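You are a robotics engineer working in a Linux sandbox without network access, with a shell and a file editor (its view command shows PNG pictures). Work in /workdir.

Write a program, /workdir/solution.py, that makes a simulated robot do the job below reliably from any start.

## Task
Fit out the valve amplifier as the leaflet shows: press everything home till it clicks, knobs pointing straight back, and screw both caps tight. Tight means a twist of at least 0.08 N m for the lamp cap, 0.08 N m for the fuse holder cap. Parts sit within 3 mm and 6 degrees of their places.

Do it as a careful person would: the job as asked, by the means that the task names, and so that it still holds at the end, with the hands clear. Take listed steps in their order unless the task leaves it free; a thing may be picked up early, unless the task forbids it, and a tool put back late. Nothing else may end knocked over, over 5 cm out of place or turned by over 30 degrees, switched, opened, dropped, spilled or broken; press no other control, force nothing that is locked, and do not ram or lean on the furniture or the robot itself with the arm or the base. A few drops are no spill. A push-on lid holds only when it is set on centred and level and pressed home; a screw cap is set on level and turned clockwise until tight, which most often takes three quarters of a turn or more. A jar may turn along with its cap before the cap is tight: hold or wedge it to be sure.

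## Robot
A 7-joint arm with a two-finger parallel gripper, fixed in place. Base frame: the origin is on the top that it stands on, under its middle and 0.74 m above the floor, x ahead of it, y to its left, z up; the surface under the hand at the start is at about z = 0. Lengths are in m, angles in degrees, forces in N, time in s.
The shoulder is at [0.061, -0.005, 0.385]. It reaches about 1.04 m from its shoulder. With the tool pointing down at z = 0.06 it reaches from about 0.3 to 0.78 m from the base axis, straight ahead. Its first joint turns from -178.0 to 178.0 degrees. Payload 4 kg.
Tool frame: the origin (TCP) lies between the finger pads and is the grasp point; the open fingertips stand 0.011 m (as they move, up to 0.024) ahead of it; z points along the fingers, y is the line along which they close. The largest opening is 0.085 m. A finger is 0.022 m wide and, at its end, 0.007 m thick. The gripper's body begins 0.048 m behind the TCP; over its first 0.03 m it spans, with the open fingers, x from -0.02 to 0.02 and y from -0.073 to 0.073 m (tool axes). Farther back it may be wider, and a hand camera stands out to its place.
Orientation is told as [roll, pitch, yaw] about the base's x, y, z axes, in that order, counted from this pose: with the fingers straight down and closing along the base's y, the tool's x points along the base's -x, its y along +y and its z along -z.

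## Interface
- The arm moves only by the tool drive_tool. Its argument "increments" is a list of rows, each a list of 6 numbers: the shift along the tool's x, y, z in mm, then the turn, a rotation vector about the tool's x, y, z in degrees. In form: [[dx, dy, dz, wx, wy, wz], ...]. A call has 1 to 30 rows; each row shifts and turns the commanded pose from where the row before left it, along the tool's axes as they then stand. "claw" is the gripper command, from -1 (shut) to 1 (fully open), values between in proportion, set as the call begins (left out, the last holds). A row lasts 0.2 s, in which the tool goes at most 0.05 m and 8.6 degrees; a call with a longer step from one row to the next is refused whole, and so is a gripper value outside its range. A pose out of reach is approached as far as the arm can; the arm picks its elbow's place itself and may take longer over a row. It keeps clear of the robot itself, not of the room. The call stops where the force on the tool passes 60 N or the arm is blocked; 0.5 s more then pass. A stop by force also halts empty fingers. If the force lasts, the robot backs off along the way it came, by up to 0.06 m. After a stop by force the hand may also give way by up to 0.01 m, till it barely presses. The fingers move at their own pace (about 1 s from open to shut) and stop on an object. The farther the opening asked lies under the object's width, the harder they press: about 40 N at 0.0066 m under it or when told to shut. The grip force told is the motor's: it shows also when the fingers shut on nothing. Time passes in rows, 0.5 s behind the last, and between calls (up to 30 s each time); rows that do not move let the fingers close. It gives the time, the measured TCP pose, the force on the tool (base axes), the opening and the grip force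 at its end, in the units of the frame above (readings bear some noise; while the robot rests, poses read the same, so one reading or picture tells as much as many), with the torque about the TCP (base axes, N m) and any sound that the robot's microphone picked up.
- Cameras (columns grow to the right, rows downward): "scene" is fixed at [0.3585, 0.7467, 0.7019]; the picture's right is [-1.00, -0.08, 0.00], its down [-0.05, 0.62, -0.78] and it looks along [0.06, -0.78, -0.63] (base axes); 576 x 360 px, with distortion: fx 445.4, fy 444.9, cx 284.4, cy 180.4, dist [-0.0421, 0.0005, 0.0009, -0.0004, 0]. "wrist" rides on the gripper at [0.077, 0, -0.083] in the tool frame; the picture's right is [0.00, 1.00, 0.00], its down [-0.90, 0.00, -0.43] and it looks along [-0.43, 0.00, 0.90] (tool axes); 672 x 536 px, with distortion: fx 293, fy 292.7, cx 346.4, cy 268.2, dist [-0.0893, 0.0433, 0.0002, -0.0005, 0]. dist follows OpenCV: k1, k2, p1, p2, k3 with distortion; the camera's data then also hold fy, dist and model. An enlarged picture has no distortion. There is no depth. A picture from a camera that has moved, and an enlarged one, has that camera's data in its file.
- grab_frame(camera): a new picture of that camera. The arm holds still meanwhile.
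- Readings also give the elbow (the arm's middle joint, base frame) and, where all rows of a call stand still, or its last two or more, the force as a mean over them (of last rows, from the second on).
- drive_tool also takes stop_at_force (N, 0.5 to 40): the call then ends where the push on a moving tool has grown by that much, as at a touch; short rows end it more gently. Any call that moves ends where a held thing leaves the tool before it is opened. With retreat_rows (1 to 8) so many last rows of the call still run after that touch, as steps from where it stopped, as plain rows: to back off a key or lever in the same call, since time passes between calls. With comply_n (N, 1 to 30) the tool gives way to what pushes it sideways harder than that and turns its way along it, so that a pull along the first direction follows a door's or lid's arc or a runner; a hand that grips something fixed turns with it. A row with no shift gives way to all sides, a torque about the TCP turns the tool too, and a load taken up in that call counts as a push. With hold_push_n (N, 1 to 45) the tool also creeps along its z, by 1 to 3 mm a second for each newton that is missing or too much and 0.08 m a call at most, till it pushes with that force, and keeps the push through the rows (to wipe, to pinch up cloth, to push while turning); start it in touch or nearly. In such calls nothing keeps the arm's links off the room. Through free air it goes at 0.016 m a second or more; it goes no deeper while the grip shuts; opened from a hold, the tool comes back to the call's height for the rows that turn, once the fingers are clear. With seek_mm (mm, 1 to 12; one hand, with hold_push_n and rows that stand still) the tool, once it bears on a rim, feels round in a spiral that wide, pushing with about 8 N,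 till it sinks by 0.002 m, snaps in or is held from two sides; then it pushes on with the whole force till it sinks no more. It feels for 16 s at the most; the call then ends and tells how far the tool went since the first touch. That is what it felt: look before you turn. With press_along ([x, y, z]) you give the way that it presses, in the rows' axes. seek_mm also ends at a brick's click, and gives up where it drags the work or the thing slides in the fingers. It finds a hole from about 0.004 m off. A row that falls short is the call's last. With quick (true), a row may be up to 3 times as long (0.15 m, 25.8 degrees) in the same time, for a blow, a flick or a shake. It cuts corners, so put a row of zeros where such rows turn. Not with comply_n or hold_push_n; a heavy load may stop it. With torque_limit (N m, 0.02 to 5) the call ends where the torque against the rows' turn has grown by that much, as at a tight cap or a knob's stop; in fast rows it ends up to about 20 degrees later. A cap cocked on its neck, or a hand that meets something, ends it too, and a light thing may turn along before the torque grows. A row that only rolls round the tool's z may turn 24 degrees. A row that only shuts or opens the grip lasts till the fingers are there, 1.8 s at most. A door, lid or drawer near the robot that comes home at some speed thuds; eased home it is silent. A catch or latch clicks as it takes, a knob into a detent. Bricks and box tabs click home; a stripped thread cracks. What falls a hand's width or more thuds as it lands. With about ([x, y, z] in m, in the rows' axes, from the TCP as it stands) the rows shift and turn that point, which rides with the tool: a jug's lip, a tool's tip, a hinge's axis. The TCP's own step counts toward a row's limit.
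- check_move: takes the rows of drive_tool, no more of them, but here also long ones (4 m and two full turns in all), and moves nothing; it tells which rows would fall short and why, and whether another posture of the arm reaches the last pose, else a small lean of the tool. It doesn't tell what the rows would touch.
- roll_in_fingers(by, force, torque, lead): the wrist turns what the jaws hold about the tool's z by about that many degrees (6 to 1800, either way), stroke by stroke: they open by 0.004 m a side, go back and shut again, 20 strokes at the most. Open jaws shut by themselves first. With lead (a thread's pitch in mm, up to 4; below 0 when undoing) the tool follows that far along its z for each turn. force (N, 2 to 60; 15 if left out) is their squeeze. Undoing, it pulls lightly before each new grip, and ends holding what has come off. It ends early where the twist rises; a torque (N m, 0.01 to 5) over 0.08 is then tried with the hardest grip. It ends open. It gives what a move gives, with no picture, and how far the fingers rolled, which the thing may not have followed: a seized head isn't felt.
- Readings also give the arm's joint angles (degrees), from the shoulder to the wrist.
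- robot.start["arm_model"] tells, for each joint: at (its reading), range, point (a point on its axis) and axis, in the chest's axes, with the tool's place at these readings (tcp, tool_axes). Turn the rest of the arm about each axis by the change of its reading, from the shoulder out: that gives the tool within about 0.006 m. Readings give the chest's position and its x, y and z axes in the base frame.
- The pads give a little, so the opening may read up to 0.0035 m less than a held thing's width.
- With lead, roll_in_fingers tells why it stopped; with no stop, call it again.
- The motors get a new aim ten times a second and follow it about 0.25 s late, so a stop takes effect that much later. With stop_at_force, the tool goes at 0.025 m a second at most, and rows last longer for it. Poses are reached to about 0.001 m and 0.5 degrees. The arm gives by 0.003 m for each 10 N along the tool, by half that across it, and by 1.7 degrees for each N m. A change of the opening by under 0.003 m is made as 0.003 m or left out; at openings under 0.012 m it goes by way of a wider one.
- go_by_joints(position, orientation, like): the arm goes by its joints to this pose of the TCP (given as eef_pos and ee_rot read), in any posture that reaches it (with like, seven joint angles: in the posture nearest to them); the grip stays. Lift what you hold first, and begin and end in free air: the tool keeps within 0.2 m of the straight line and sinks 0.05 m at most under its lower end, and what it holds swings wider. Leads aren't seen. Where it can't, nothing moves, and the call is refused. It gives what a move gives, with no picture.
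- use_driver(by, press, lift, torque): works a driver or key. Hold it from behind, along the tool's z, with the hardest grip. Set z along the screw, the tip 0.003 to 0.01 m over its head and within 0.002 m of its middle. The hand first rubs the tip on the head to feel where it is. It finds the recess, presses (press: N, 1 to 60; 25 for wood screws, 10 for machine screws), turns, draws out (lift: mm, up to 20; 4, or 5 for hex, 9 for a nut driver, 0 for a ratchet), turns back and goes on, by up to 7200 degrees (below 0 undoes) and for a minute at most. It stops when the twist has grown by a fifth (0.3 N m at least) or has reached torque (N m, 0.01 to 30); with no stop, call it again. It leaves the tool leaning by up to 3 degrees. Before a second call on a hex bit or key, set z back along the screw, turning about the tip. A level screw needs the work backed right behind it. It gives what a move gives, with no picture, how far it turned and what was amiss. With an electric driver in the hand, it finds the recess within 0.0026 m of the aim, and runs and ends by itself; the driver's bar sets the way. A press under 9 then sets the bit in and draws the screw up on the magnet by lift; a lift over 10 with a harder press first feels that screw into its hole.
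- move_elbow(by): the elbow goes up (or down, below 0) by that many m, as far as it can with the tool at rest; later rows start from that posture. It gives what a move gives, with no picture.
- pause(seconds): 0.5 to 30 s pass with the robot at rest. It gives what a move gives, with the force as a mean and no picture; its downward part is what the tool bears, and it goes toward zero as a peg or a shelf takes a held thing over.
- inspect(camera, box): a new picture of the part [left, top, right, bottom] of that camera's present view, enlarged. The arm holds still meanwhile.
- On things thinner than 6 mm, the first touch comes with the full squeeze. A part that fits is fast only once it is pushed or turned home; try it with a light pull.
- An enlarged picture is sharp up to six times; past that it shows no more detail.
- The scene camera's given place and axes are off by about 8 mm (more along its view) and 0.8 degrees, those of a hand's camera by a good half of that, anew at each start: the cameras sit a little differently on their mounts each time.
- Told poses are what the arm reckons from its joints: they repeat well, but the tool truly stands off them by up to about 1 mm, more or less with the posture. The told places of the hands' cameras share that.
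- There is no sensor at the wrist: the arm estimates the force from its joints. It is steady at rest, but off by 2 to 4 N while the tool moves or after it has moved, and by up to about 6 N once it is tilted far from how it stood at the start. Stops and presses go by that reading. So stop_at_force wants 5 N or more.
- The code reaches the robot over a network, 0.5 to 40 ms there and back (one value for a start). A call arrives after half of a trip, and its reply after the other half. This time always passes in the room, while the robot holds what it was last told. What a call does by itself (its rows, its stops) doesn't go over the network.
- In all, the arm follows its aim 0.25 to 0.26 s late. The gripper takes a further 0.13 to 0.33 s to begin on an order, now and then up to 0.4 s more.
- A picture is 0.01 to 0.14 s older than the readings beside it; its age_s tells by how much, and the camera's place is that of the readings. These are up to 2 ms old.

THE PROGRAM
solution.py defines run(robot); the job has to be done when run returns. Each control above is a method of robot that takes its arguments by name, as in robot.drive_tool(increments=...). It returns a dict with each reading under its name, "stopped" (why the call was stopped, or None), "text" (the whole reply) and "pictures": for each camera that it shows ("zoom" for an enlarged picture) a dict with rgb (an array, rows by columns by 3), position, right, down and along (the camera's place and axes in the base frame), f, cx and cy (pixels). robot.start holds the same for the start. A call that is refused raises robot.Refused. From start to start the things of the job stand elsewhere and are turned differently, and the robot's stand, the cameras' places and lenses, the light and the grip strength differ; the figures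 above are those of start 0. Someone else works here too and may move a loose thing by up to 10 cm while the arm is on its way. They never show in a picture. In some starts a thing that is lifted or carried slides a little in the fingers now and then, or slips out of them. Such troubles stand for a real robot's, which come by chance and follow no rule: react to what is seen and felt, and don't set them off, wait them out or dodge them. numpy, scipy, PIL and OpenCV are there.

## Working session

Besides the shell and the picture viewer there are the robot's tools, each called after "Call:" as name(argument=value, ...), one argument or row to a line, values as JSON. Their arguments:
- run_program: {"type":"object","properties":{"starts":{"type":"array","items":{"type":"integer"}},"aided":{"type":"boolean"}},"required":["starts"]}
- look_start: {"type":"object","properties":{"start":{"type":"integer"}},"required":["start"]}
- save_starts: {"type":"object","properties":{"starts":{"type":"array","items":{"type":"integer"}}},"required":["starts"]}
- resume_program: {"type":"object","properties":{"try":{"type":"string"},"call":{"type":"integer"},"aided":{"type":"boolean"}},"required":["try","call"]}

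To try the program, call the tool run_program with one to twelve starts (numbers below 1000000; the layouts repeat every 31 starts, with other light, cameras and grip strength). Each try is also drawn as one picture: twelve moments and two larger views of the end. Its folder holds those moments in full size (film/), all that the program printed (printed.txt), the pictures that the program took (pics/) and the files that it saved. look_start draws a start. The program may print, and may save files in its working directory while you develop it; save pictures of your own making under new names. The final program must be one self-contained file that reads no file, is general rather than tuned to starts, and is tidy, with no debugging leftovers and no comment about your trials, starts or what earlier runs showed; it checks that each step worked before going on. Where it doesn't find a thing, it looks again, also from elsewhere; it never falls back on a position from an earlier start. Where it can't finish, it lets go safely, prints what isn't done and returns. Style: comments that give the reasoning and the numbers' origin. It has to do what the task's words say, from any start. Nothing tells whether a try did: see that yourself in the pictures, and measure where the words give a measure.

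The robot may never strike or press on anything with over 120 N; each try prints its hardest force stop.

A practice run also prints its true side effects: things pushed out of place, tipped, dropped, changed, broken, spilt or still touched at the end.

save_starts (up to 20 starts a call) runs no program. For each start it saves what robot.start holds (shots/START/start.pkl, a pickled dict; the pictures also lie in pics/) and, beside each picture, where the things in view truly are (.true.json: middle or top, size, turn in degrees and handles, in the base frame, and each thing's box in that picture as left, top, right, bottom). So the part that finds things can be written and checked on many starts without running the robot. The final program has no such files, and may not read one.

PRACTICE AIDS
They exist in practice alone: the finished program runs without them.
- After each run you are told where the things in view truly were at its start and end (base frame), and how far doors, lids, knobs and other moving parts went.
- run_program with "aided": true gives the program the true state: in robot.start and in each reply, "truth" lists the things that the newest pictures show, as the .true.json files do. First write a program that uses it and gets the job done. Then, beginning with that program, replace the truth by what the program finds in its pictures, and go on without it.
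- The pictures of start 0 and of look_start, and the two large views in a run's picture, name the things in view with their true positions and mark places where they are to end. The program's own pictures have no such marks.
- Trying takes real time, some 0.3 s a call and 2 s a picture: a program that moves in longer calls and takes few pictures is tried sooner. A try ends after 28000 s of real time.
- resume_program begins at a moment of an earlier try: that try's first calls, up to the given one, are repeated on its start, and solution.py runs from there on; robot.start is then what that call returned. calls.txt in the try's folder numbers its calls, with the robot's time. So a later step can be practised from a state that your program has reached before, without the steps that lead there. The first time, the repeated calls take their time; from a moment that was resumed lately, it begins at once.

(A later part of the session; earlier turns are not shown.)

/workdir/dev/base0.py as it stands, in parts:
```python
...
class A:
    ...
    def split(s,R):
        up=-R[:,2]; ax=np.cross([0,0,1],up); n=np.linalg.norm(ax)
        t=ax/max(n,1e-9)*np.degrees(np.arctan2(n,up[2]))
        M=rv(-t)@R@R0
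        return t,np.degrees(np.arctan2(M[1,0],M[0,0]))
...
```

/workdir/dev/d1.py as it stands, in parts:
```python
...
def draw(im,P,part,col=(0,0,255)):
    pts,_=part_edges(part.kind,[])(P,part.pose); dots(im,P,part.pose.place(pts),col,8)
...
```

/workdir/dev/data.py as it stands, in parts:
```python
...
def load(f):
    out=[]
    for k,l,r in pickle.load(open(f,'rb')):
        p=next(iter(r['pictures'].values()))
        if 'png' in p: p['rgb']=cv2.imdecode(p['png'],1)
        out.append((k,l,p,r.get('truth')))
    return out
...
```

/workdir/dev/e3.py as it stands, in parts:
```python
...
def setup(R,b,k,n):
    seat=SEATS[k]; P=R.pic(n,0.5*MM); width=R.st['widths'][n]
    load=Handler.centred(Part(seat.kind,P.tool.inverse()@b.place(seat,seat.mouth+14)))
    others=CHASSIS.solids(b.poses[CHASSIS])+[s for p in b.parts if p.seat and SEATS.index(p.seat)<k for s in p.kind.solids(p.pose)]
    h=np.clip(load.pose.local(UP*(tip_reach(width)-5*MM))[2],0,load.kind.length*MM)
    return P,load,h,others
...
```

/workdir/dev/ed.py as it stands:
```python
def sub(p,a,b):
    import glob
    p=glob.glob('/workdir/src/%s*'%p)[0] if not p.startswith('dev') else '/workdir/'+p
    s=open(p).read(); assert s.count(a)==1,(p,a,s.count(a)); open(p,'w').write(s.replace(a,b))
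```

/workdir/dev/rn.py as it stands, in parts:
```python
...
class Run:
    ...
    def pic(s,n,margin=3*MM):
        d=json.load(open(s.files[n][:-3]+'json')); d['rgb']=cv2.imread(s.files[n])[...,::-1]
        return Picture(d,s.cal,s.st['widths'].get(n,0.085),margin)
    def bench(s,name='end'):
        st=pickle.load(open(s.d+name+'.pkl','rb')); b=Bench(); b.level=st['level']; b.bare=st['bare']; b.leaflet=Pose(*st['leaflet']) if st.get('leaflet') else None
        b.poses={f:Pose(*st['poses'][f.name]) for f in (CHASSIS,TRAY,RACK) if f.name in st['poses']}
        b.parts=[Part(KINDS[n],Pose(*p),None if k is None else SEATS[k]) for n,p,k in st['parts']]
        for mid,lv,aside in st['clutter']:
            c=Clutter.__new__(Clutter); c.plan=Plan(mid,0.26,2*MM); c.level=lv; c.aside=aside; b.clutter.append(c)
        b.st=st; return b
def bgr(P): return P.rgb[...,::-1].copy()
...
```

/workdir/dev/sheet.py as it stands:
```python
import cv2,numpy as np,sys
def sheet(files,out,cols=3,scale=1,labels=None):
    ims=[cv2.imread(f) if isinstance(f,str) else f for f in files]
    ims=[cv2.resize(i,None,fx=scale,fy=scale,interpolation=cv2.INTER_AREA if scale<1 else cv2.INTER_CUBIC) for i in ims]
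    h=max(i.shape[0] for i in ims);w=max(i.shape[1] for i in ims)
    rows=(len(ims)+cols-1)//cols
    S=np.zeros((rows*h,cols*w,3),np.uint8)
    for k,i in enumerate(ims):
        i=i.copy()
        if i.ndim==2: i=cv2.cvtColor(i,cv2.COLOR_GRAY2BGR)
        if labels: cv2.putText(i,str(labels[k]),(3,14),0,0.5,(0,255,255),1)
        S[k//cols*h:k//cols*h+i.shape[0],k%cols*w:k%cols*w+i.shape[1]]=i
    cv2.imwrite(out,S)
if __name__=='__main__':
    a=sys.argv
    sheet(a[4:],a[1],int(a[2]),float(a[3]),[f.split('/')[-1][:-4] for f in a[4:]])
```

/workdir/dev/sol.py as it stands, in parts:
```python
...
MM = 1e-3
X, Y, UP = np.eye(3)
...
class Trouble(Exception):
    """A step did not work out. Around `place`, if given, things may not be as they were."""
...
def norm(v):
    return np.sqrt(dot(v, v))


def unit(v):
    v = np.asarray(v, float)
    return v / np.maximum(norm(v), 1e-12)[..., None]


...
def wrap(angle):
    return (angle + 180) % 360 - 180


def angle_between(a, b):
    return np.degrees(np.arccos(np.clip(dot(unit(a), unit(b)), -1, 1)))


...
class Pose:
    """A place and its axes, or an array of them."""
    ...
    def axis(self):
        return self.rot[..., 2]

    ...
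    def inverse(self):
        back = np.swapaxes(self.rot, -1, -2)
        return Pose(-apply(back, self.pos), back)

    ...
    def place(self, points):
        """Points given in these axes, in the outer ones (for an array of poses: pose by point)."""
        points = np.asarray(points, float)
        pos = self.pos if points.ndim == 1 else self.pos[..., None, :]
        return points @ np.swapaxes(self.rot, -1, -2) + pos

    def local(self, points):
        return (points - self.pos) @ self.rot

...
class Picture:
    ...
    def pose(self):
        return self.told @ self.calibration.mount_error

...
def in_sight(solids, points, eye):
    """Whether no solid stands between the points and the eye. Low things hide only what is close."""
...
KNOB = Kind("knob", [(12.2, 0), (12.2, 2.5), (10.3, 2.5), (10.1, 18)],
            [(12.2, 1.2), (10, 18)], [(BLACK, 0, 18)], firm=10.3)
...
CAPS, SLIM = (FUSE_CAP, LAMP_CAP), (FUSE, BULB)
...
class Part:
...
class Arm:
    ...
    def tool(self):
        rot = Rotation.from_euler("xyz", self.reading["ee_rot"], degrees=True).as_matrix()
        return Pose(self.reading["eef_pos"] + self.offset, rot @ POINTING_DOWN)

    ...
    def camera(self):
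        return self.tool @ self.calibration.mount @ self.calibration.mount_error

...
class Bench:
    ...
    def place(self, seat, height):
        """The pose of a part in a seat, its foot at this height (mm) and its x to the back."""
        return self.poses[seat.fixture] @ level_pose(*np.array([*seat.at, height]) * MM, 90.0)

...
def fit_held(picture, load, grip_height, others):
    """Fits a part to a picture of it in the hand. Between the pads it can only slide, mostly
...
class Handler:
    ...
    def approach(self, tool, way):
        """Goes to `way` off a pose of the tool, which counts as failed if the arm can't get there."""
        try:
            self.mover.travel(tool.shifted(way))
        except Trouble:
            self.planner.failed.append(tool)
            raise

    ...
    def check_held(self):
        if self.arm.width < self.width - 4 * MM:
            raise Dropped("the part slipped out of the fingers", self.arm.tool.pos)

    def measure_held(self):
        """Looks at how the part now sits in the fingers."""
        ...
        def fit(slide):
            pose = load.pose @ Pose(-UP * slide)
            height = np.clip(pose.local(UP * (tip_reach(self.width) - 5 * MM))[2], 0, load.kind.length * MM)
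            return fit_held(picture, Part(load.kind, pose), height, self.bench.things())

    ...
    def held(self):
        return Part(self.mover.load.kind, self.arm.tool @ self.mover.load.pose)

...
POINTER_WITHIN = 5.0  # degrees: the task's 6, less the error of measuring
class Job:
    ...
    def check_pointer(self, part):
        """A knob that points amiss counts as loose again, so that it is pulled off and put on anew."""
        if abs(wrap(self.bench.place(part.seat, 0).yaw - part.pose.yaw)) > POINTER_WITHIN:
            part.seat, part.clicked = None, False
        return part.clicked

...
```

```bash
cd /workdir; ls runs/039_start182 | grep -v pkl; sed -n '/^18[3-9] /p;/^19[0-9] /p;/^20[0-6] /p' runs/039_start182/log.txt | cut -c1-220; python3 dev/rn.py 4 0.72 39:182 183 192 197 199 201 206 313 319 325 39:189 658 
```

```text
calls.txt
ev.txt
film
film.png
log.txt
pics
printed.txt
solution.py
183 inspect
184 drive incre=6 stop_=7.0 t 322.0 [159.0, -264.3, 48.5] [0, 0, -116] F [1.5, -0.2, 1.0] Tz 0.08 w 33.2 0 q [-70, 47, 0, 138, -3, -5, 137]  
185 drive incre=2 stop_=7.0 t 323.0 [159.1, -264.4, 40.8] [0, 0, -116] F [1.2, -1.3, 0.7] Tz 0.1 w 33.2 0 q [-71, 49, -1, 138, -2, -6, 137]  
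186 drive incre=2 stop_=7.0 t 323.9 [160.0, -264.7, 36.5] [0, 0, -116] F [1.3, -1.3, -0.5] Tz 0.03 w 33.2 0 q [-70, 50, 0, 137, -3, -6, 136]  
187 drive incre=1 claw=-0.81 t 325.4 [160.1, -264.8, 36.7] [0, 0, -116] F [1.5, -1.2, -0.3] Tz 0.04 w 20.8 48 q [-70, 50, 0, 137, -3, -6, 136]  
188 drive incre=5 t 327.0 [160.0, -264.7, 56.1] [0, 0, -116] F [1.0, -2.0, -2.4] Tz -0.02 w 20.8 47 q [-70, 46, 0, 137, -2, -3, 136]  
189 drive incre=19 t 331.6 [412.4, 116.1, 175.8] [0, 0, -166] F [1.3, -1.5, -0.8] Tz -0.01 w 20.1 47 q [35, 30, 23, 120, -21, 34, 17]  
190 go_by  t 333.4 [412.9, 115.4, 175.9] [0, 0, -166] F [0.1, -1.5, -1.3] Tz -0.07 w 20.1 48 q [18, 29, 0, 119, 0, 32, -3]  
191 drive incre=3 t 334.6 [412.9, 115.8, 108.1] [0, 0, -166] F [0.3, -1.2, -0.8] Tz -0.02 w 20.1 48 q [18, 39, 0, 121, 0, 20, -4]  
192 inspect
193 grab_frame
194 drive incre=10 t 337.4 [414.6, 119.7, 107.2] [0, -1, 128] F [0.1, -0.6, -0.2] Tz -0.02 w 20.1 48 q [28, 40, 14, 120, -26, 24, -44]  
195 drive incre=2 t 338.3 [414.5, 120.1, 101.0] [0, -1, 128] F [0.3, -0.3, 1.5] Tz -0.02 w 20.1 48 q [27, 40, 13, 121, -27, 22, -44]  
196 drive incre=4 stop_=7.0 t 339.6 [414.7, 118.8, 90.7] [0, -1, 128] F [0.1, 0.2, 1.6] Tz 0.03 w 20.1 47 q [26, 42, 12, 121, -27, 21, -43]  
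197 inspect
198 drive incre=3 t 340.9 [415.2, 119.2, 90.9] [0, -2, 113] F [-0.2, -1.0, 0.0] Tz -0.07 w 20.1 48 q [28, 42, 15, 121, -33, 21, -52]  
199 inspect
200 drive incre=3 t 342.4 [415.6, 119.7, 90.2] [0, -2, 98] F [1.3, -1.0, 0.2] Tz -0.04 w 20.1 48 q [30, 42, 18, 121, -39, 22, -61]  
201 inspect
202 drive incre=4 hold_=16 t 343.8 [416.4, 119.2, 76.6] [0, -1, 98] F [-1.4, -2.2, 13.0] Tz 0.02 w 20.1 47 q [29, 44, 16, 121, -40, 20, -60]  
203 drive incre=3 hold_=3 t 345.0 [416.4, 119.0, 76.7] [0, -2, 98] F [0.8, 0.2, 0.8] Tz 0.03 w 20.1 47 q [29, 44, 16, 121, -40, 20, -60]  
204 drive incre=1 claw=-0.22 t 346.1 [416.4, 119.0, 76.7] [0, -2, 98] F [1.0, -0.1, 0.4] Tz 0.03 w 32.5 0 q [29, 44, 16, 121, -41, 20, -60]  
205 drive incre=5 t 347.7 [416.7, 119.6, 119.5] [0, -2, 98] F [1.6, -1.5, -1.8] Tz -0.06 w 32.9 0 q [33, 39, 23, 121, -36, 27, -64]  
206 inspect
```

View /workdir/view/a.png

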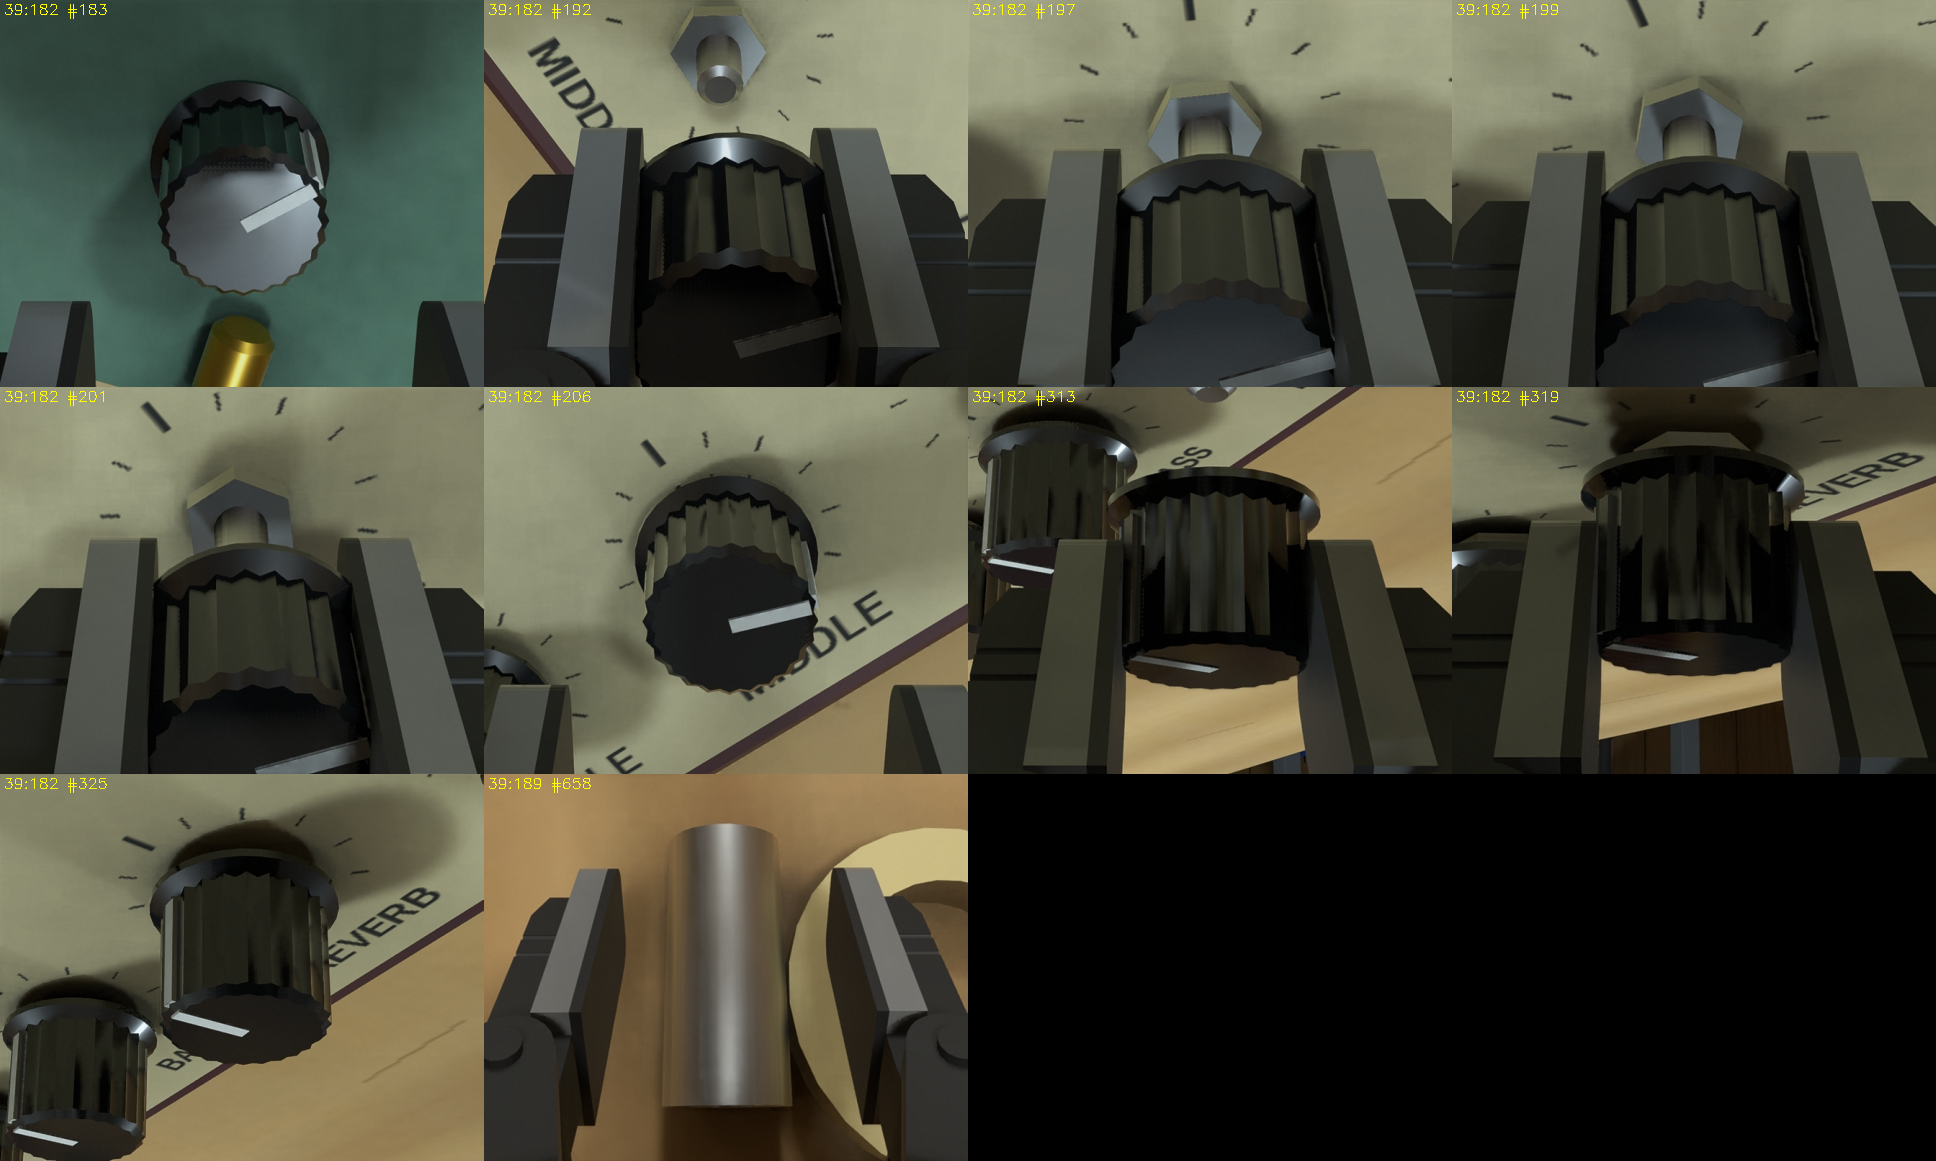

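```bash
cd /workdir/dev; cat e4.py; sed -n 1,50p dev.py | cut -c1-200; sed -n 66,76p dev.py | cut -c1-220
```

```text
from e3 import *
C=list(cases(['033','034','037'])); random.seed(2)
by=collections.defaultdict(list)
for c in C: by[(SEATS[c[3]].kind.name,' LY' in c[5])].append(c)
res={}
for key in by:
    out=[]
    for name,R,b,k,n,plan in random.sample(by[key],min(25,len(by[key]))):
        P,load,h,others=setup(R,b,k,n); S0=fit_held(P,load,h,others); T=P.tool.inverse()@S0.part.pose; row=[]
        for d in range(-16,17,2):   # start this far toward the top of the true place
            S=fit_held(P,Part(load.kind,T.shifted(T.axis*d*MM)),h,others)
            e=S0.part.pose.local(S.part.pose.pos)/MM
            row.append([e[2],np.hypot(e[0],e[1]),S.edges,S.tints,S.certainty])
        out.append(row)
    res[key]=out=np.array(out)
    print(key,len(out)); print('  ok  ',((abs(out[...,0])<3)&(out[...,1]<1.5)).sum(0)); print('  dz  ',np.median(out[...,0],0).round().astype(int)); print('  side',np.median(out[...,1],0).round().astype(int)); print('  cert',(np.median(out[...,4],0)*100).round().astype(int),flush=True)
pickle.dump(res,open('e4.pkl','wb'))


# ---------------- development wrapper ----------------
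import pickle, time, sys, traceback
TN={'knob':'amplifier knob','fuse':'mains fuse','bulb':'pilot bulb','shield':'valve shield','rectifier':'rectifier valve'}
class Spy:
    def __init__(s, robot):
        s.r=robot; s.start=robot.start; s.Refused=robot.Refused; s.n=0; s.f=open('log.txt','w'); s.e=open('ev.txt','w'); s.last=robot.start; s.truth=[]; s.widths={}; s.truths={}
    def ev(s,*a):
        print(s.n,'t%.0f'%s.last['time'],*a,file=s.e,flush=True); print('   #',*a,file=s.f,flush=True)
    def __getattr__(s,name):
        def call(**k):
            s.n+=1
            try: r=getattr(s.r,name)(**k)
            except s.Refused as e:
                print(s.n,name,'REFUSED',e,file=s.f); raise
            if name in('grab_frame','inspect'):
                s.truth=r.get('truth',[]); s.widths[s.n]=s.last['width']; s.truths[s.n]=s.truth; print(s.n,name,file=s.f)
            elif 'eef_pos' in r:
                s.last=r
                kk={a:(b if a!='increments' else len(b)) for a,b in k.items() if a not in('like','position','orientation','press_along')}
                kk=' '.join('%s=%s'%(a[:5],round(b,2)) for a,b in kk.items())
                print(s.n,name[:5],kk,'t',r['time'],np.round(np.array(r['eef_pos'])*1e3,1).tolist(),np.round(r['ee_rot']).astype(int).tolist(),'F',r['ft_force'],'Tz',r['ft_torque'][2],'w',round(r['wid
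                if r.get('heard') and 'snap' not in str(r['heard']): s.ev('HEARD',r['heard'])
                if r['stopped'] and 'as was asked' not in r['stopped']: s.ev('STOP',r['stopped'][:110])
            return r
        return call
def mm(v): return '(%s)'%' '.join('%.1f'%x for x in np.asarray(v)*1e3)
def pdesc(p): return '%s %s %s'%(p.kind.name,'(%d %d %d)'%tuple(p.middle*1e3),'up%.0f'%angle_between(p.pose.axis,UP) if p.upright else 'LY%.0f/%.0f'%(bearing(p.pose.axis),angle_between(p.pose.axis,UP)
def terr(R,p):
    T=[t for t in R.truth if t['name']==TN.get(p.kind.name,p.kind.name)]
    if not T: return ''
    t=min(T,key=lambda t:norm(t['centre']-p.middle)); d=p.middle-t['centre']
    return 'T%s/%s'%(mm(d),t['tilt']) if norm(d)<0.03 else ''
def snap(job,name):
    b=job.bench; pk=lambda P:(np.array(P.pos),np.array(P.rot)); c=job.arm.calibration
    pickle.dump(dict(parts=[(p.kind.name,pk(p.pose),SEATS.index(p.seat) if p.seat else None) for p in b.parts],poses={f.name:pk(p) for f,p in b.poses.items()},
      clutter=[(c_.plan.middle,c_.level,c_.aside) for c_ in b.clutter],level=b.level,bare=b.bare,leaflet=b.leaflet and pk(b.leaflet),err=pk(c.mount_error),mount=pk(c.mount),plate=c.plate_rgb,widths=jo
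      load=(job.mover.load.kind.name,pk(job.mover.load.pose)) if job.mover.load else None,tool=pk(job.arm.tool),failed=[pk(p) for p in job.planner.failed]),open(name+'.pkl','wb'))
def hook(owner,name,after=None,before=None):
    f=getattr(owner,name) if not isinstance(owner,dict) else owner[name]
    def g(*a,**k):
        c=before(*a,**k) if before else None
        r=f(*a,**k)
        if after: after(r,c,*a,**k)
        return r
    if isinstance(owner,dict): owner[name]=g
    else: setattr(owner,name,g)
def run(robot):
    R=Spy(robot); job=Job(R); G=globals(); last={}; ev=R.ev; cpu=time.process_time(); troubles=[]
        g=T.goals[0]
        return '%s c%.1f %sa%.0f h%.0f tilt%.0f -> %s'%(pdesc(T.part),T.cost,'END ' if abs(T.grip.rot[2,1])>.7 else '',angle_between(T.grip.axis,-UP),T.grip.place([0,0,tip_reach(T.width)])[2]*1e3,angle_between(tool.axis,
    def planned(r,c,*a,**k):
        ev('PLAN',tdesc(r),'cpu%.0f'%(time.process_time()-c))
        if not r or r.cost>6: snap(job,'p%04d'%R.n)
    for n in('choose',): hook(Planner,n,planned,lambda *a,**k:time.process_time())
    hook(Planner,'stroke',lambda r,c,*a:ev(' stroke tilt%.0f sweep%.0f'%(angle_between(r[0].axis,-UP),r[2])))
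    hook(Handler,'grip',lambda r,c,s,tool,w,p:p.seat or ev(' grip w%.1f/%.1f f%.0f'%(s.arm.width*1e3,w*1e3,s.arm.reading['gripper_force']),'off',mm(tool.local(s.arm.tool.pos))))
    hook(Handler,'sound',lambda r,c,s,tool,p:ev(' sound dz%.1f tool%.1f'%((p.middle[2]-c)*1e3,(s.arm.tool.pos[2]-tool.pos[2])*1e3)),lambda s,tool,p:p.middle[2])
    def held(r,c,s,**k):
        if 'fit_held' not in last: return
```

```bash
cd /workdir; sed -n 1,110p src/40_vision.py
```

```text
# --------------------------------------------------------------------------------------
# Finding and fitting edges
# --------------------------------------------------------------------------------------

def edge_normals(picture, points, tangents, pose=None):
    """Pixel places of edge points, and the unit normals of the edges there."""
    px = picture.project(points, pose)
    along = unit(picture.project(points + 0.1 * MM * tangents, pose) - px)
    return px, along[..., ::-1] * [1, -1]


def edge_strength(picture, px, normals):
    """How steeply the picture changes across the normals, less what it changes along the edges."""
    xx, xy, yy = np.moveaxis(sample(picture.tensor, px), -1, 0)
    nx, ny = np.moveaxis(normals, -1, 0)
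    across = xx * nx * nx + 2 * xy * nx * ny + yy * ny * ny
    return np.sqrt(np.maximum(0, 3 * across - 2 * (xx + yy)))


class EdgeScan:
    """The edges that a picture shows within `reach` (mm) of a model's, along their normals."""

    def __init__(self, picture, state, x, edges, spread, reach):
        pose, camera = state(x, picture)
        points, tangents = edges(picture, pose)
        px, normals = edge_normals(picture, pose.place(points), tangents @ pose.rot.T, camera)
        seen = picture.shows(px)
        self.count = seen.sum()
        if self.count < 4:
            return
        points, px, normals = points[seen], px[seen], normals[seen]
        self.per_mm = MM / np.median(picture.pixel_size(pose.place(points)))
        self.reach = max(reach * self.per_mm, 1.5)
        offsets = np.arange(-np.ceil(self.reach + 1), np.ceil(self.reach + 1) + 0.1, 0.5)
        strength = edge_strength(picture, px[:, None] + offsets[:, None] * normals[:, None],
                                 normals[:, None])
        before, here, after = strength[:, :-2], strength[:, 1:-1], strength[:, 2:]
        self.peaks = np.where((here > before) & (here >= after), here, 0)
        self.offsets = offsets[1:-1] + np.clip(
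            0.25 * (after - before) / np.maximum(2 * here - before - after, 1e-9), -0.5, 0.5)
        self.weights = self.peaks ** 2 / (self.peaks ** 2 + (3 * picture.grain) ** 2)
        # Pixels that each point moves along its normal when a parameter changes by its spread.
        nudged = [state(x + step, picture) for step in np.diag(spread * 1e-3)]
        self.slopes = 1e3 * np.transpose([dot(picture.project(p.place(points), c) - px, normals)
                                          for p, c in nudged])

    def nearest(self):
        """For each point, the offset (pixels) of the best edge near it, and its weight (0 to 1)."""
        best = (np.sqrt(self.peaks) * np.exp(-(self.offsets / self.reach) ** 2)).argmax(1)
        return self.offsets[np.arange(self.count), best], self.weights[np.arange(self.count), best]

    def agreement(self, steps, within):
        """For each step of the parameters, the weight of the points that land near an edge;
        `within` is a share of the reach."""
        width = max(within * self.reach, 0.8) * 2
        columns = np.arange(self.weights.shape[1])
        near = np.minimum(self.weights[::2] @ np.exp(-((columns - columns[:, None]) / width) ** 2), 1)
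        index = np.clip(2 * self.slopes[::2] @ steps.T + columns.mean() + 0.5, 0, columns[-1])
        return np.take_along_axis(near, index.astype(int), 1).sum(0)


def best_step(scans, size):
    """The step (in spreads) that lays most points on edges, by random trials that close in on the
    best ones. Unlike least squares it is not caught by streaks and flutes near the true edges."""
    random, steps = np.random.default_rng(0), np.zeros((1, size))
    for scatter, within in ((1, 0.14), (0.35, 0.09), (0.15, 0.06), (0.07, 0.045)):
        steps = np.resize(steps, (1500, size)) + scatter * random.normal(size=(1500, size))
        score = sum(scan.agreement(steps, within) for scan in scans)
        steps = steps[np.argsort(-score * np.exp(-0.01 * dot(steps, steps)))[:30]]
    return steps[0]


def fit_edges(pictures, state, edges, spread, reaches, search=False):
    """Fits a model's edges to pictures, by weighted least squares with ever smaller reach.

    state(x, picture) gives the model's pose and the camera's for parameters x, which start at
    0 and are expected to stay within `spread`. edges(picture, pose) gives the points and
    tangents in sight, in the model's frame. `reaches` are the distances in mm that an edge may
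    be off, round by round; with `search` the first round tries the whole spread.
    Returns x and the share of points that lie on an edge.
    """
    spread = np.asarray(spread, float)
    x, support = np.zeros(len(spread)), 0.0
    for number, reach in enumerate(reaches):
        scans = [EdgeScan(picture, state, x, edges, spread, reach) for picture in pictures]
        scans = [scan for scan in scans if scan.count >= 4]
        if not scans:
            return x, 0.0
        if search and number == 0:
            x = spread * best_step(scans, len(x))
            continue
        rows, gaps, weights, hits = [], [], [], []
        for scan in scans:
            offsets, weight = scan.nearest()
            # Neighbouring points share their errors, so each counts as good to 2/3 of the reach.
            rows.append(scan.slopes / (scan.reach / 1.5))
            gaps.append(offsets / (scan.reach / 1.5))
            weights.append(weight)
            hits.append(weight * (np.abs(offsets) < max(0.4 * scan.per_mm, 1.0)))
        rows, gaps, weights = np.vstack(rows), np.concatenate(gaps), np.concatenate(weights)
        step = np.zeros(len(x))
        for _ in range(4):
            trusted = rows.T * (weights / (1 + (2 * (gaps - rows @ step)) ** 2))
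            step = np.linalg.solve(trusted @ rows + np.eye(len(x)), trusted @ gaps - x / spread)
        x, support = x + step * spread, float(np.concatenate(hits).mean())
    return x, support


class Plan:
    """A level grid over part of the bench, onto which pictures are laid as if seen from above."""
```

```bash
cd /workdir/dev; cat e3.py; python3 - <<'E'
import pickle,numpy as np
np.set_printoptions(linewidth=200)
res=pickle.load(open('e4.pkl','rb'))
print('offsets',list(range(-16,17,2)))
for key,out in res.items():
    print(key,len(out)); print('  ok  ',((abs(out[...,0])<3)&(out[...,1]<1.5)).sum(0));  print('  cert',(np.median(out[...,4],0)*100).round().astype(int))
E
```

```text
from rn import *
import re,random
def cases(runs):
  for f in sorted(sum([glob.glob('/workdir/runs/%s_start*/ev.txt'%r) for r in runs],[])):
    name='%d:%s'%(int(f.split('runs/')[1][:3]),f.split('start')[1].split('/')[0]); R=Run(name); b=R.bench('end'); plan=None
    for l in open(f):
        if m:=re.search(r'== seat (\d+)',l): k=int(m[1])
        if ' PLAN ' in l: plan=l.split('PLAN')[1].strip()
        if (m:=re.match(r'(\d+) t\d+  held (\d+)/(\d+)',l)) and plan and '-> seat' in plan:
            n=int(m[1]); seat=SEATS[k]; p=plan; plan=None
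            if n in R.files: yield name,R,b,k,n,p
def setup(R,b,k,n):
    seat=SEATS[k]; P=R.pic(n,0.5*MM); width=R.st['widths'][n]
    load=Handler.centred(Part(seat.kind,P.tool.inverse()@b.place(seat,seat.mouth+14)))
    others=CHASSIS.solids(b.poses[CHASSIS])+[s for p in b.parts if p.seat and SEATS.index(p.seat)<k for s in p.kind.solids(p.pose)]
    h=np.clip(load.pose.local(UP*(tip_reach(width)-5*MM))[2],0,load.kind.length*MM)
    return P,load,h,others
if __name__=='__main__':
    C=list(cases(['033','034','037'])); print(len(C)); random.seed(1); rg=np.random.default_rng(0)
    by=collections.defaultdict(list)
    for c in C: by[(SEATS[c[3]].kind.name,' LY' in c[5])].append(c)
    for key in by:
        out=[]
        for name,R,b,k,n,plan in random.sample(by[key],min(12,len(by[key]))):
            P,load,h,others=setup(R,b,k,n); S0=fit_held(P,load,h,others); row=[S0.certainty]
            for d in (0,4,7,10):
                a=rg.uniform(0,360); off=np.array([np.cos(np.radians(a)),0,np.sin(np.radians(a))])*d*MM
                L=Part(load.kind,(P.tool.inverse()@S0.part.pose).shifted(off)); S=fit_held(P,L,h,others)
                row+=[norm(S.part.pose.pos-S0.part.pose.pos)/MM,S.certainty]
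            out.append(row)
        out=np.array(out)
        print(key,len(out),'c0 %.2f/%.2f'%(out[:,0].min(),np.median(out[:,0])),' | '.join('ok %d maxbad %.2f'%((out[:,j]<1.5).sum(),out[out[:,j]>=1.5,j+1].max(initial=0)) for j in(1,3,5,7)),flush=True)
offsets [-16, -14, -12, -10, -8, -6, -4, -2, 0, 2, 4, 6, 8, 10, 12, 14, 16]
('knob', False) 25
  ok   [ 0  0  0  5 22 24 25 25 25 25 25 25 24 12  4  0  0]
  cert [25 23 21 25 79 78 78 78 77 78 78 78 70 42 43 31 27]
('fuse', False) 24
  ok   [ 0  0  0  0  2  8 22 23 24 24 12  2  2  0  0  0  0]
  cert [38 38 36 45 49 53 66 66 65 65 62 60 60 52 48 46 47]
('bulb', True) 20
  ok   [ 0  0  0  0  4 17 18 20 20 20 19 18 11  0  0  0  0]
  cert [24 22 23 23 24 79 79 79 79 79 79 78 68 40 43 42 42]
('fuse cap', False) 24
  ok   [ 0  0  0  2 14 16 21 24 24 24 24 24 22  9  0  0  0]
  cert [26 20 19 30 77 75 76 78 77 74 75 76 74 73 85 84 83]
('lamp cap', False) 23
  ok   [ 0  0  0  2 20 23 23 23 23 23 23 23 21  1  0  0  0]
  cert [14 15 14 15 74 76 77 77 78 77 78 77 72 19 16 19 56]
('preamp valve', False) 25
  ok   [ 0  0  6 13 23 24 25 25 25 25 25 25 25  6  0  0  0]
  cert [32 31 45 59 63 63 68 68 68 68 67 66 66 34 28 26 27]
('preamp valve', True) 25
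  ok   [ 0  0  0  1  7 20 24 23 22 23 24 21  7  3  2  1  0]
  cert [30 30 35 40 62 71 70 70 70 71 72 72 60 36 37 37 41]
('shield', True) 25
  ok   [ 0  1  3  9 18 24 25 25 25 25 24 24 21  4  4  1  0]
  cert [31 31 31 39 48 80 80 80 80 82 80 80 72 43 44 40 36]
('power valve', False) 25
  ok   [ 0  0  0 20 25 25 25 25 25 25 25 25 23 10  1  0  0]
  cert [30 29 30 64 67 69 70 69 70 70 69 70 62 35 25 28 28]
('rectifier', False) 21
  ok   [ 0  0  0  2 19 21 21 21 21 21 21 21 14  7  1  0  0]
  cert [25 25 28 32 57 61 61 61 63 62 63 62 47 39 31 28 26]
('shield', False) 25
  ok   [ 0  0  0  0 22 25 25 25 25 25 25 25 20  7  1  0  0]
  cert [24 28 30 31 67 68 68 68 68 68 68 68 62 32 26 24 23]
('bulb', False) 4
  ok   [0 0 0 0 0 4 4 4 4 4 4 4 0 0 0 0 0]
  cert [24 24 27 27 34 87 87 87 87 87 87 88 44 45 45 44 42]
('power valve', True) 2
  ok   [0 0 0 0 0 0 1 2 2 2 1 2 2 0 0 0 0]
  cert [20 26 31 31 38 48 51 49 50 50 51 52 47 24 24 23 23]
('rectifier', True) 2
  ok   [0 0 0 0 1 2 2 2 2 1 2 2 0 0 0 0 0]
  cert [22 25 30 30 44 57 57 55 55 54 58 55 33 29 27 22 20]
('lamp cap', True) 1
  ok   [0 0 0 0 0 1 1 1 1 1 1 1 0 0 0 0 0]
  cert [12 12 15 19 12 68 68 68 68 68 68 68 15 15 39 38 38]
```

```bash
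cd /workdir/dev; cat > e5.py <<'E'
from e3 import *
R=Run('39:182'); b=R.bench('end'); ims=[]
P,load,h,others=setup(R,b,2,192); base=P.tool@load.pose
for d in (-13,-8,0,4,8,13):
    S=fit_held(P,Part(load.kind,load.pose@Pose(UP*d*MM)),h,others)
    print(d,(base.local(S.part.pose.pos)/MM).round(1),'%.2f %.2f %.2f'%(S.edges,S.tints,S.certainty),round(angle_between(S.part.pose.axis,UP),1))
    if d in(0,8,13): ims.append(draw(bgr(P),P,S.part))
ims.append(draw(bgr(P),P,Part(load.kind,base)))
n=[int(l.split()[0]) for l in open(R.d+'ev.txt') if ' held ' in l]; print(n[:4])
ims+= [bgr(R.pic(n[0])),bgr(R.pic(n[1]))]
cv2.imwrite('../view/a.png',cv2.resize(np.vstack([np.hstack(ims[:3]),np.hstack(ims[3:])]),None,fx=.8,fy=.8))
E
python3 e5.py; awk '$1<180' ../runs/039_start182/ev.txt | grep -E "PLAN|held"
```

```text
-13 [-0.1 -0.4 -8. ] 0.41 0.27 0.29 2.5
-8 [ 0.  -0.1 -6.5] 0.50 0.28 0.36 1.3
0 [ 0.3  0.2 -0.2] 0.43 0.41 0.35 1.3
4 [ 0.9  1.3 -2.3] 0.49 0.38 0.38 0.6
8 [-0.3 -0.4 14.6] 0.86 0.52 0.73 2.5
13 [ 0.1  0.1 15.6] 0.97 0.51 0.82 2.2
[144, 166, 171, 192]
131 t242 PLAN knob (121 -238 16) up0 c0.4 a8 h3 tilt8 -> seat cpu0
144 t267  held 92/63 d (0.4 -0.2 -0.3) a1.0 spin2.6 TAKEN 
154 t276 PLAN knob (165 -194 16) up0 c0.6 a15 h7 tilt15 -> seat cpu0
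166 t296  held 96/17 d (-0.3 0.4 -0.2) a1.6 spin0.2 TAKEN 
171 t303 STOP stopped in row 2: it sank and bears again, or is held from two sides; the commanded pose is now the measured o
178 t310 PLAN knob (160 -260 16) up0 c0.3 a0 h3 tilt0 -> seat cpu0
```

View /workdir/view/a.png

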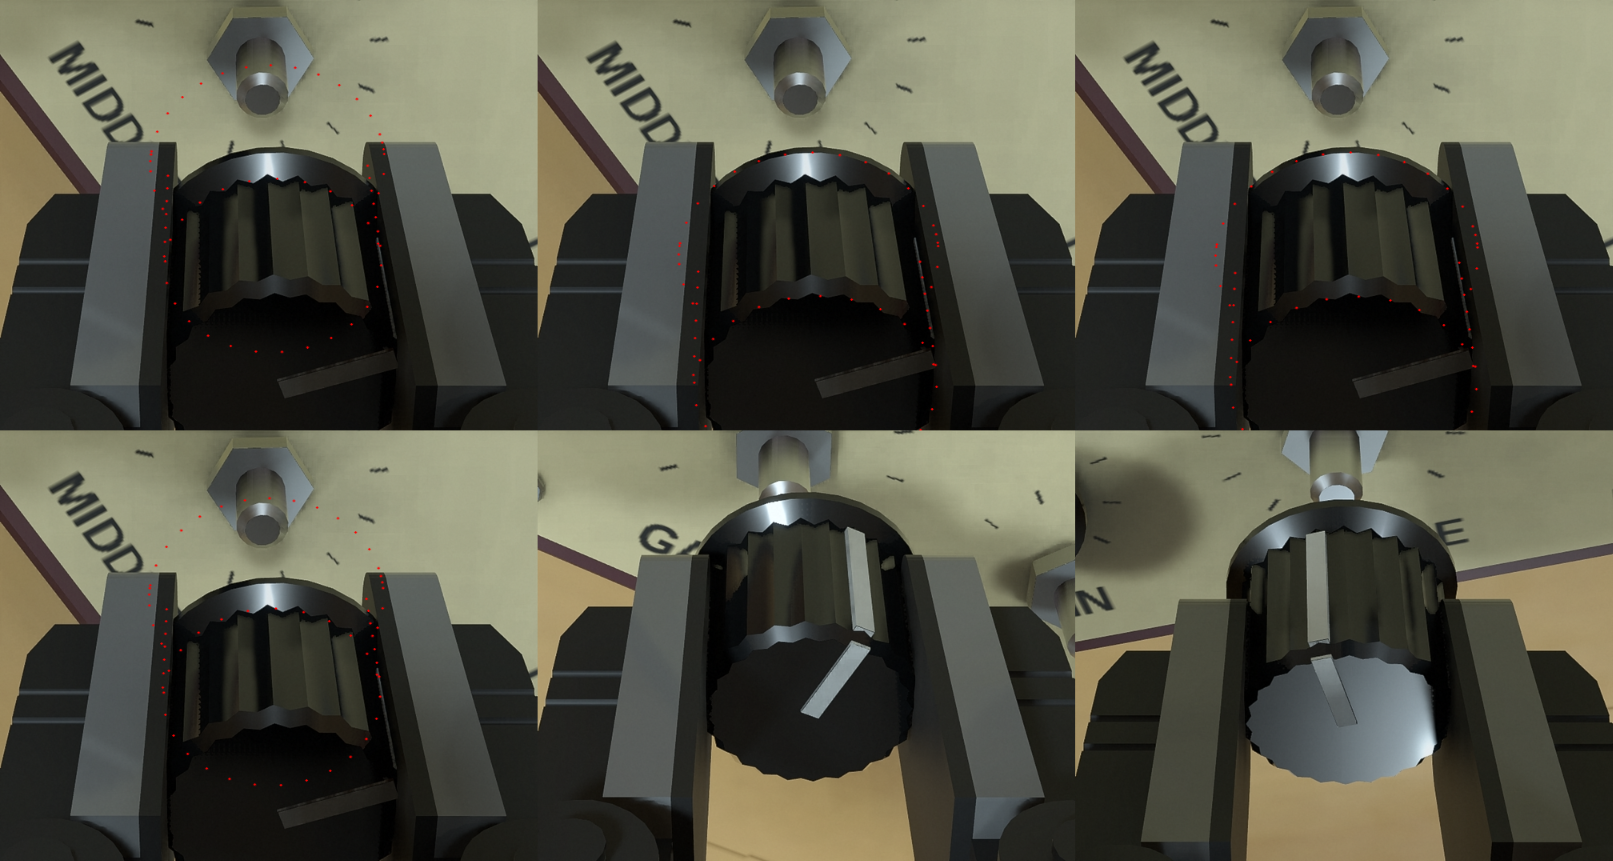

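```bash
cd /workdir/dev; python3 - <<'E'
from ed import sub
sub('80','''        """Looks at how the part now sits in the fingers."""
        arm, load = self.arm, self.mover.load
        self.check_held()
        if abs(load.pose.axis[1]) > 0.7:  # held by its ends, which the pads hide
            return
''','''        """Looks at how the part now sits in the fingers. Gives how far it has slid."""
        arm, load, before = self.arm, self.mover.load, self.mover.load.middle
        self.check_held()
        if abs(load.pose.axis[1]) > 0.7:  # held by its ends, which the pads hide
            return 0.0
''')
sub('80','''        # A fit reaches 8 mm along the part. A long one can slide farther and still be held.
        if sighting.certainty < 0.5 and (slid := fit(13 * MM)).certainty > 0.5:
            sighting = slid
''','''        if sighting.certainty < 0.5:  # a fit reaches 8 mm along the part, which can slide twice as far
            slid = max(fit(13 * MM), fit(-13 * MM), key=lambda s: s.certainty)
            sighting = slid if slid.certainty > 0.5 else sighting
''')
sub('80','''        load.pose = arm.tool.inverse() @ part.pose

    def aim(''','''        load.pose = arm.tool.inverse() @ part.pose
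        return norm(load.middle - before)

    def aim(''')
sub('80','''        self.approach(tool, UP * (seat.mouth + 14 - depth) * MM)
        self.measure_held()
''','''        self.approach(tool, UP * (seat.mouth + 14 - depth) * MM)
        if self.measure_held() > 7 * MM:  # the fingers may no longer have room at the seat
            raise Trouble(f"the {seat.kind.name} has slid in the fingers")
''')
sub('90','''        seat, handler = part.seat, self.handler
        if seat.kind in CAPS:
''','''        seat, handler = part.seat, self.handler
        if seat.kind is KNOB and abs(wrap(self.bench.place(seat, 0).yaw - part.pose.yaw)) > POINTER_WITHIN:
            part.seat, part.clicked = None, False  # it counts as loose again, so it is put on anew
            return False
        if seat.kind in CAPS:
''')
sub('90','''            if not part.clicked:  # it counts as loose again, so it is taken out and set in anew
''','''            if not part.clicked:  # likewise
''')
sub('90','''            return self.check_pointer(part) if seat.kind is KNOB else True
''','''            return True
''')
sub('90','''    def check_pointer(self, part):
        """A knob that points amiss counts as loose again, so that it is pulled off and put on anew."""
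        if abs(wrap(self.bench.place(part.seat, 0).yaw - part.pose.yaw)) > POINTER_WITHIN:
            part.seat, part.clicked = None, False
        return part.clicked

''','')
sub('70','''        if in_sight(others, points, self.arm.camera.pos).mean() < 0.6:
''','''        eye = self.arm.camera.pos
        # Seen from under 30 degrees above its top, a knob's pointer shows less than half of its error.
        too_flat = part.kind is KNOB and part.seat and unit(eye - part.top)[2] < 0.5
        if too_flat or in_sight(others, points, eye).mean() < 0.6:
''')
E
cat ../src/60_motion.py
```

```text
# --------------------------------------------------------------------------------------
# Getting about, and looking
# --------------------------------------------------------------------------------------

TRAVEL_GAP = 14 * MM  # fast rows cut corners by some millimetres
# Heights (mm) that are kept above whatever is known: carried parts go low, since they may slip,
# but over a shield on the tray; looks stay over the valves in the rack, known yet or not.
CARRY_FLOOR, LOOK_FLOOR = 62, 100
HIGH_UP = 0.36  # of the TCP: the whole hand is then above the leaflet


def stacked(poses):
    return Pose(np.concatenate([p.pos.reshape(-1, 3) for p in poses]),
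                np.concatenate([p.rot.reshape(-1, 3, 3) for p in poses]))


def straight_way(start, goal, step=0.01):
    rows = max(norm(goal.pos - start.pos) / step, norm(rotvec_of(start.rot.T @ goal.rot)) / 7, 1)
    return start.toward(goal, np.linspace(0, 1, int(np.ceil(rows)) + 1)[1:])


def joint_way(q_start, q_goal):
    """Tool poses, a row apart, that all joints turning evenly would give."""
    fine = tool_pose(np.linspace(q_start, q_goal, 61))
    turned = norm(rotvec_of(np.swapaxes(fine.rot[:-1], 1, 2) @ fine.rot[1:]))
    rows = 60 * max(norm(np.diff(fine.pos, axis=0)).max() / 0.042, turned.max() / 7.5)
    return tool_pose(np.linspace(q_start, q_goal, int(rows) + 2)[1:])


class Mover:
    """Moves the hand, and what it holds, through free air."""

    def __init__(self, arm, bench):
        self.arm, self.bench = arm, bench
        self.load = None  # the part in the hand; its pose is in the tool's frame

    def balls(self):
        hand = hand_balls(round(self.arm.width, 3))
        if self.load is None:
            return hand
        load = self.load.kind.balls.copy()
        load[..., :3] = self.load.pose.place(load[..., :3])
        return np.concatenate([hand, load])

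    def gaps(self, poses, floor=0):
        solids = self.bench.solids() + self.bench.clutter + [self.bench.all_below(floor)]
        return clearance(solids, poses, self.balls(), 2 * TRAVEL_GAP)

    def travel(self, goal, q_goal=None, floor=CARRY_FLOOR):
        """Goes to a pose, in the nearest posture or else in the handiest. An arm that has wound
        itself into a joint's stop is set afresh, high above everything, and tries again from there."""
        arm = self.arm
        for q in (posture(goal, arm.joints)[0] if q_goal is None else q_goal, posture(goal)[0]):
            if self.cross_over(goal, q, floor):
                return
        self.rise(HIGH_UP)
        side = bearing(arm.tool.pos + goal.pos - 2 * SHOULDER)
        high = Pose([*(SHOULDER + 0.4 * heading(side))[:2], HIGH_UP], about(UP, side + 180) @ POINTING_DOWN)
        if not self.cross_over(high, posture(high)[0], floor) and arm.tool.pos[2] > HIGH_UP - 0.1:
            arm.set_posture(high, posture(high)[0])
        if not self.cross_over(goal, posture(goal)[0], floor):
            raise Trouble("the arm did not arrive")

    def find_way(self, goal, q_goal, floor):
        """The lowest way that is clear, as the pose to go up to, the poses across, and the pose and
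        posture to come down from; or None. Either end rises only as far as it can."""
        arm = self.arm
        first, last = (arm.tool, arm.joints), (goal, q_goal)
        widest, way = TRAVEL_GAP / 4, None
        for height in np.arange(min(arm.tool.pos[2], goal.pos[2]), 0.55, 0.03):
            first = self.perch(arm.tool, arm.joints, height) or first
            last = self.perch(goal, q_goal, height) or last
            across = joint_way(first[1], last[1])
            if (gap := self.gaps(across, floor).min()) > widest + MM:
                widest, way = gap, (first[0], across, *last)
            if widest > TRAVEL_GAP - MM:
                break
        return way

    def cross_over(self, goal, q_goal, floor):
        """Goes up, across and down. Tells whether it arrived."""
        arm = self.arm
        if not (np.isfinite(posture(goal)[1]) and (way := self.find_way(goal, q_goal, floor))):
            return False
        lifted, across, above, q_above = way
        self.drive([*straight_way(arm.tool, lifted, 0.03), *across[:-1], above])
        # Under rows the elbow and the wrist drift; go_by_joints puts them back.
        if np.abs(arm.joints - q_above).max() > 20 or not arm.is_at(above):
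            sink = TRAVEL_GAP - self.gaps(joint_way(arm.joints, q_above)).min()
            if sink > 0 and (higher := self.perch(goal, q_goal, above.pos[2] + sink + 0.02)):
                self.rise(arm.tool.pos[2] + sink + 0.02)
                above, q_above = higher
            arm.set_posture(above, q_above)
        if arm.is_at(above) and not (norm(above.pos - goal.pos) < 1e-6 and arm.is_at(goal)):
            self.drive(list(straight_way(arm.tool, goal, 0.03)))
        return arm.is_at(goal)

    def perch(self, pose, q, height):
        """A pose over this one and at least this high, with a clear, straight way between the two,
        and its posture; or None. The wrist must not come too near the shoulder, so a leaning tool
        is righted, or drawn outward, as far as need be."""
        rise, righting = max(height - pose.pos[2], 0), rotvec_of(least_turn(pose.axis, -UP))
        outward = unit((pose.pos - WRIST_TO_TCP * pose.axis - SHOULDER) * [1, 1, 0])
        for out, share in itertools.product((0, 0.4, 0.8), (0, 0.3, 0.6, 1)):
            over = Pose(pose.pos + rise * UP + out * min(rise, 0.2) * outward,
                        turn(share * righting) @ pose.rot)
            way = straight_way(pose, over, 0.03)
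            q_way, costs = posture(way, q)
            if np.isfinite(costs).all() and np.abs(np.diff([q, *q_way], axis=0)).max() < 60:
                gaps = self.gaps(stacked([pose, way]))
                if gaps.min() > min(gaps[0], TRAVEL_GAP) - 2 * MM:
                    return over, q_way[-1]
        return None

    def drive(self, poses):
        if "force" in (self.arm.follow(poses) or ""):
            raise Trouble("the hand met something on its way", self.arm.tool.pos)

    def rise(self, height=0.16):
        """Goes up till the TCP is at least this high."""
        arm = self.arm
        if arm.tool.pos[2] < height:
            over = self.perch(arm.tool, arm.joints, height)
            arm.glide(over[0] if over else arm.tool.shifted(UP * (height - arm.tool.pos[2])), 0.02)

    def look(self, point, distance, directions, spins=range(0, 360, 15), dips=(-24, -14, -4)):
        """Brings the camera to the handiest of the given directions from a point, aimed at it.
        `spins` turn the camera about its line of sight. `dips` put the point that many degrees
        below the picture's middle; the fingers begin at +12."""
        directions = unit(np.reshape(directions, (-1, 3)))
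        which, spin, dip = grid(range(len(directions)), spins, dips)
        away = directions[which.astype(int)]
        camera = Pose(point + distance * away, frame_along(away) @ about(UP, spin)
                      @ POINTING_DOWN @ about(UP, 90.0) @ about(X, dip))
        tools = camera @ self.arm.calibration.mount.inverse()
        q, cost = posture(tools, self.arm.joints)
        cost = cost + np.where(self.gaps(tools, LOOK_FLOOR) < TRAVEL_GAP + 2 * MM, np.inf, 0)
        best = cost.argmin()
        if not np.isfinite(cost[best]):
            raise Trouble("no place to look from")
        self.travel(tools[best], q[best], LOOK_FLOOR)
        self.arm.call("pause", seconds=0.5)  # a picture is older than its readings


def slanted(slant, bearings):
    """Unit vectors that lean from the upright toward these bearings."""
    slant = np.radians(slant)
    return np.sin(slant) * heading(np.asarray(bearings, float)) + np.cos(slant) * UP
```

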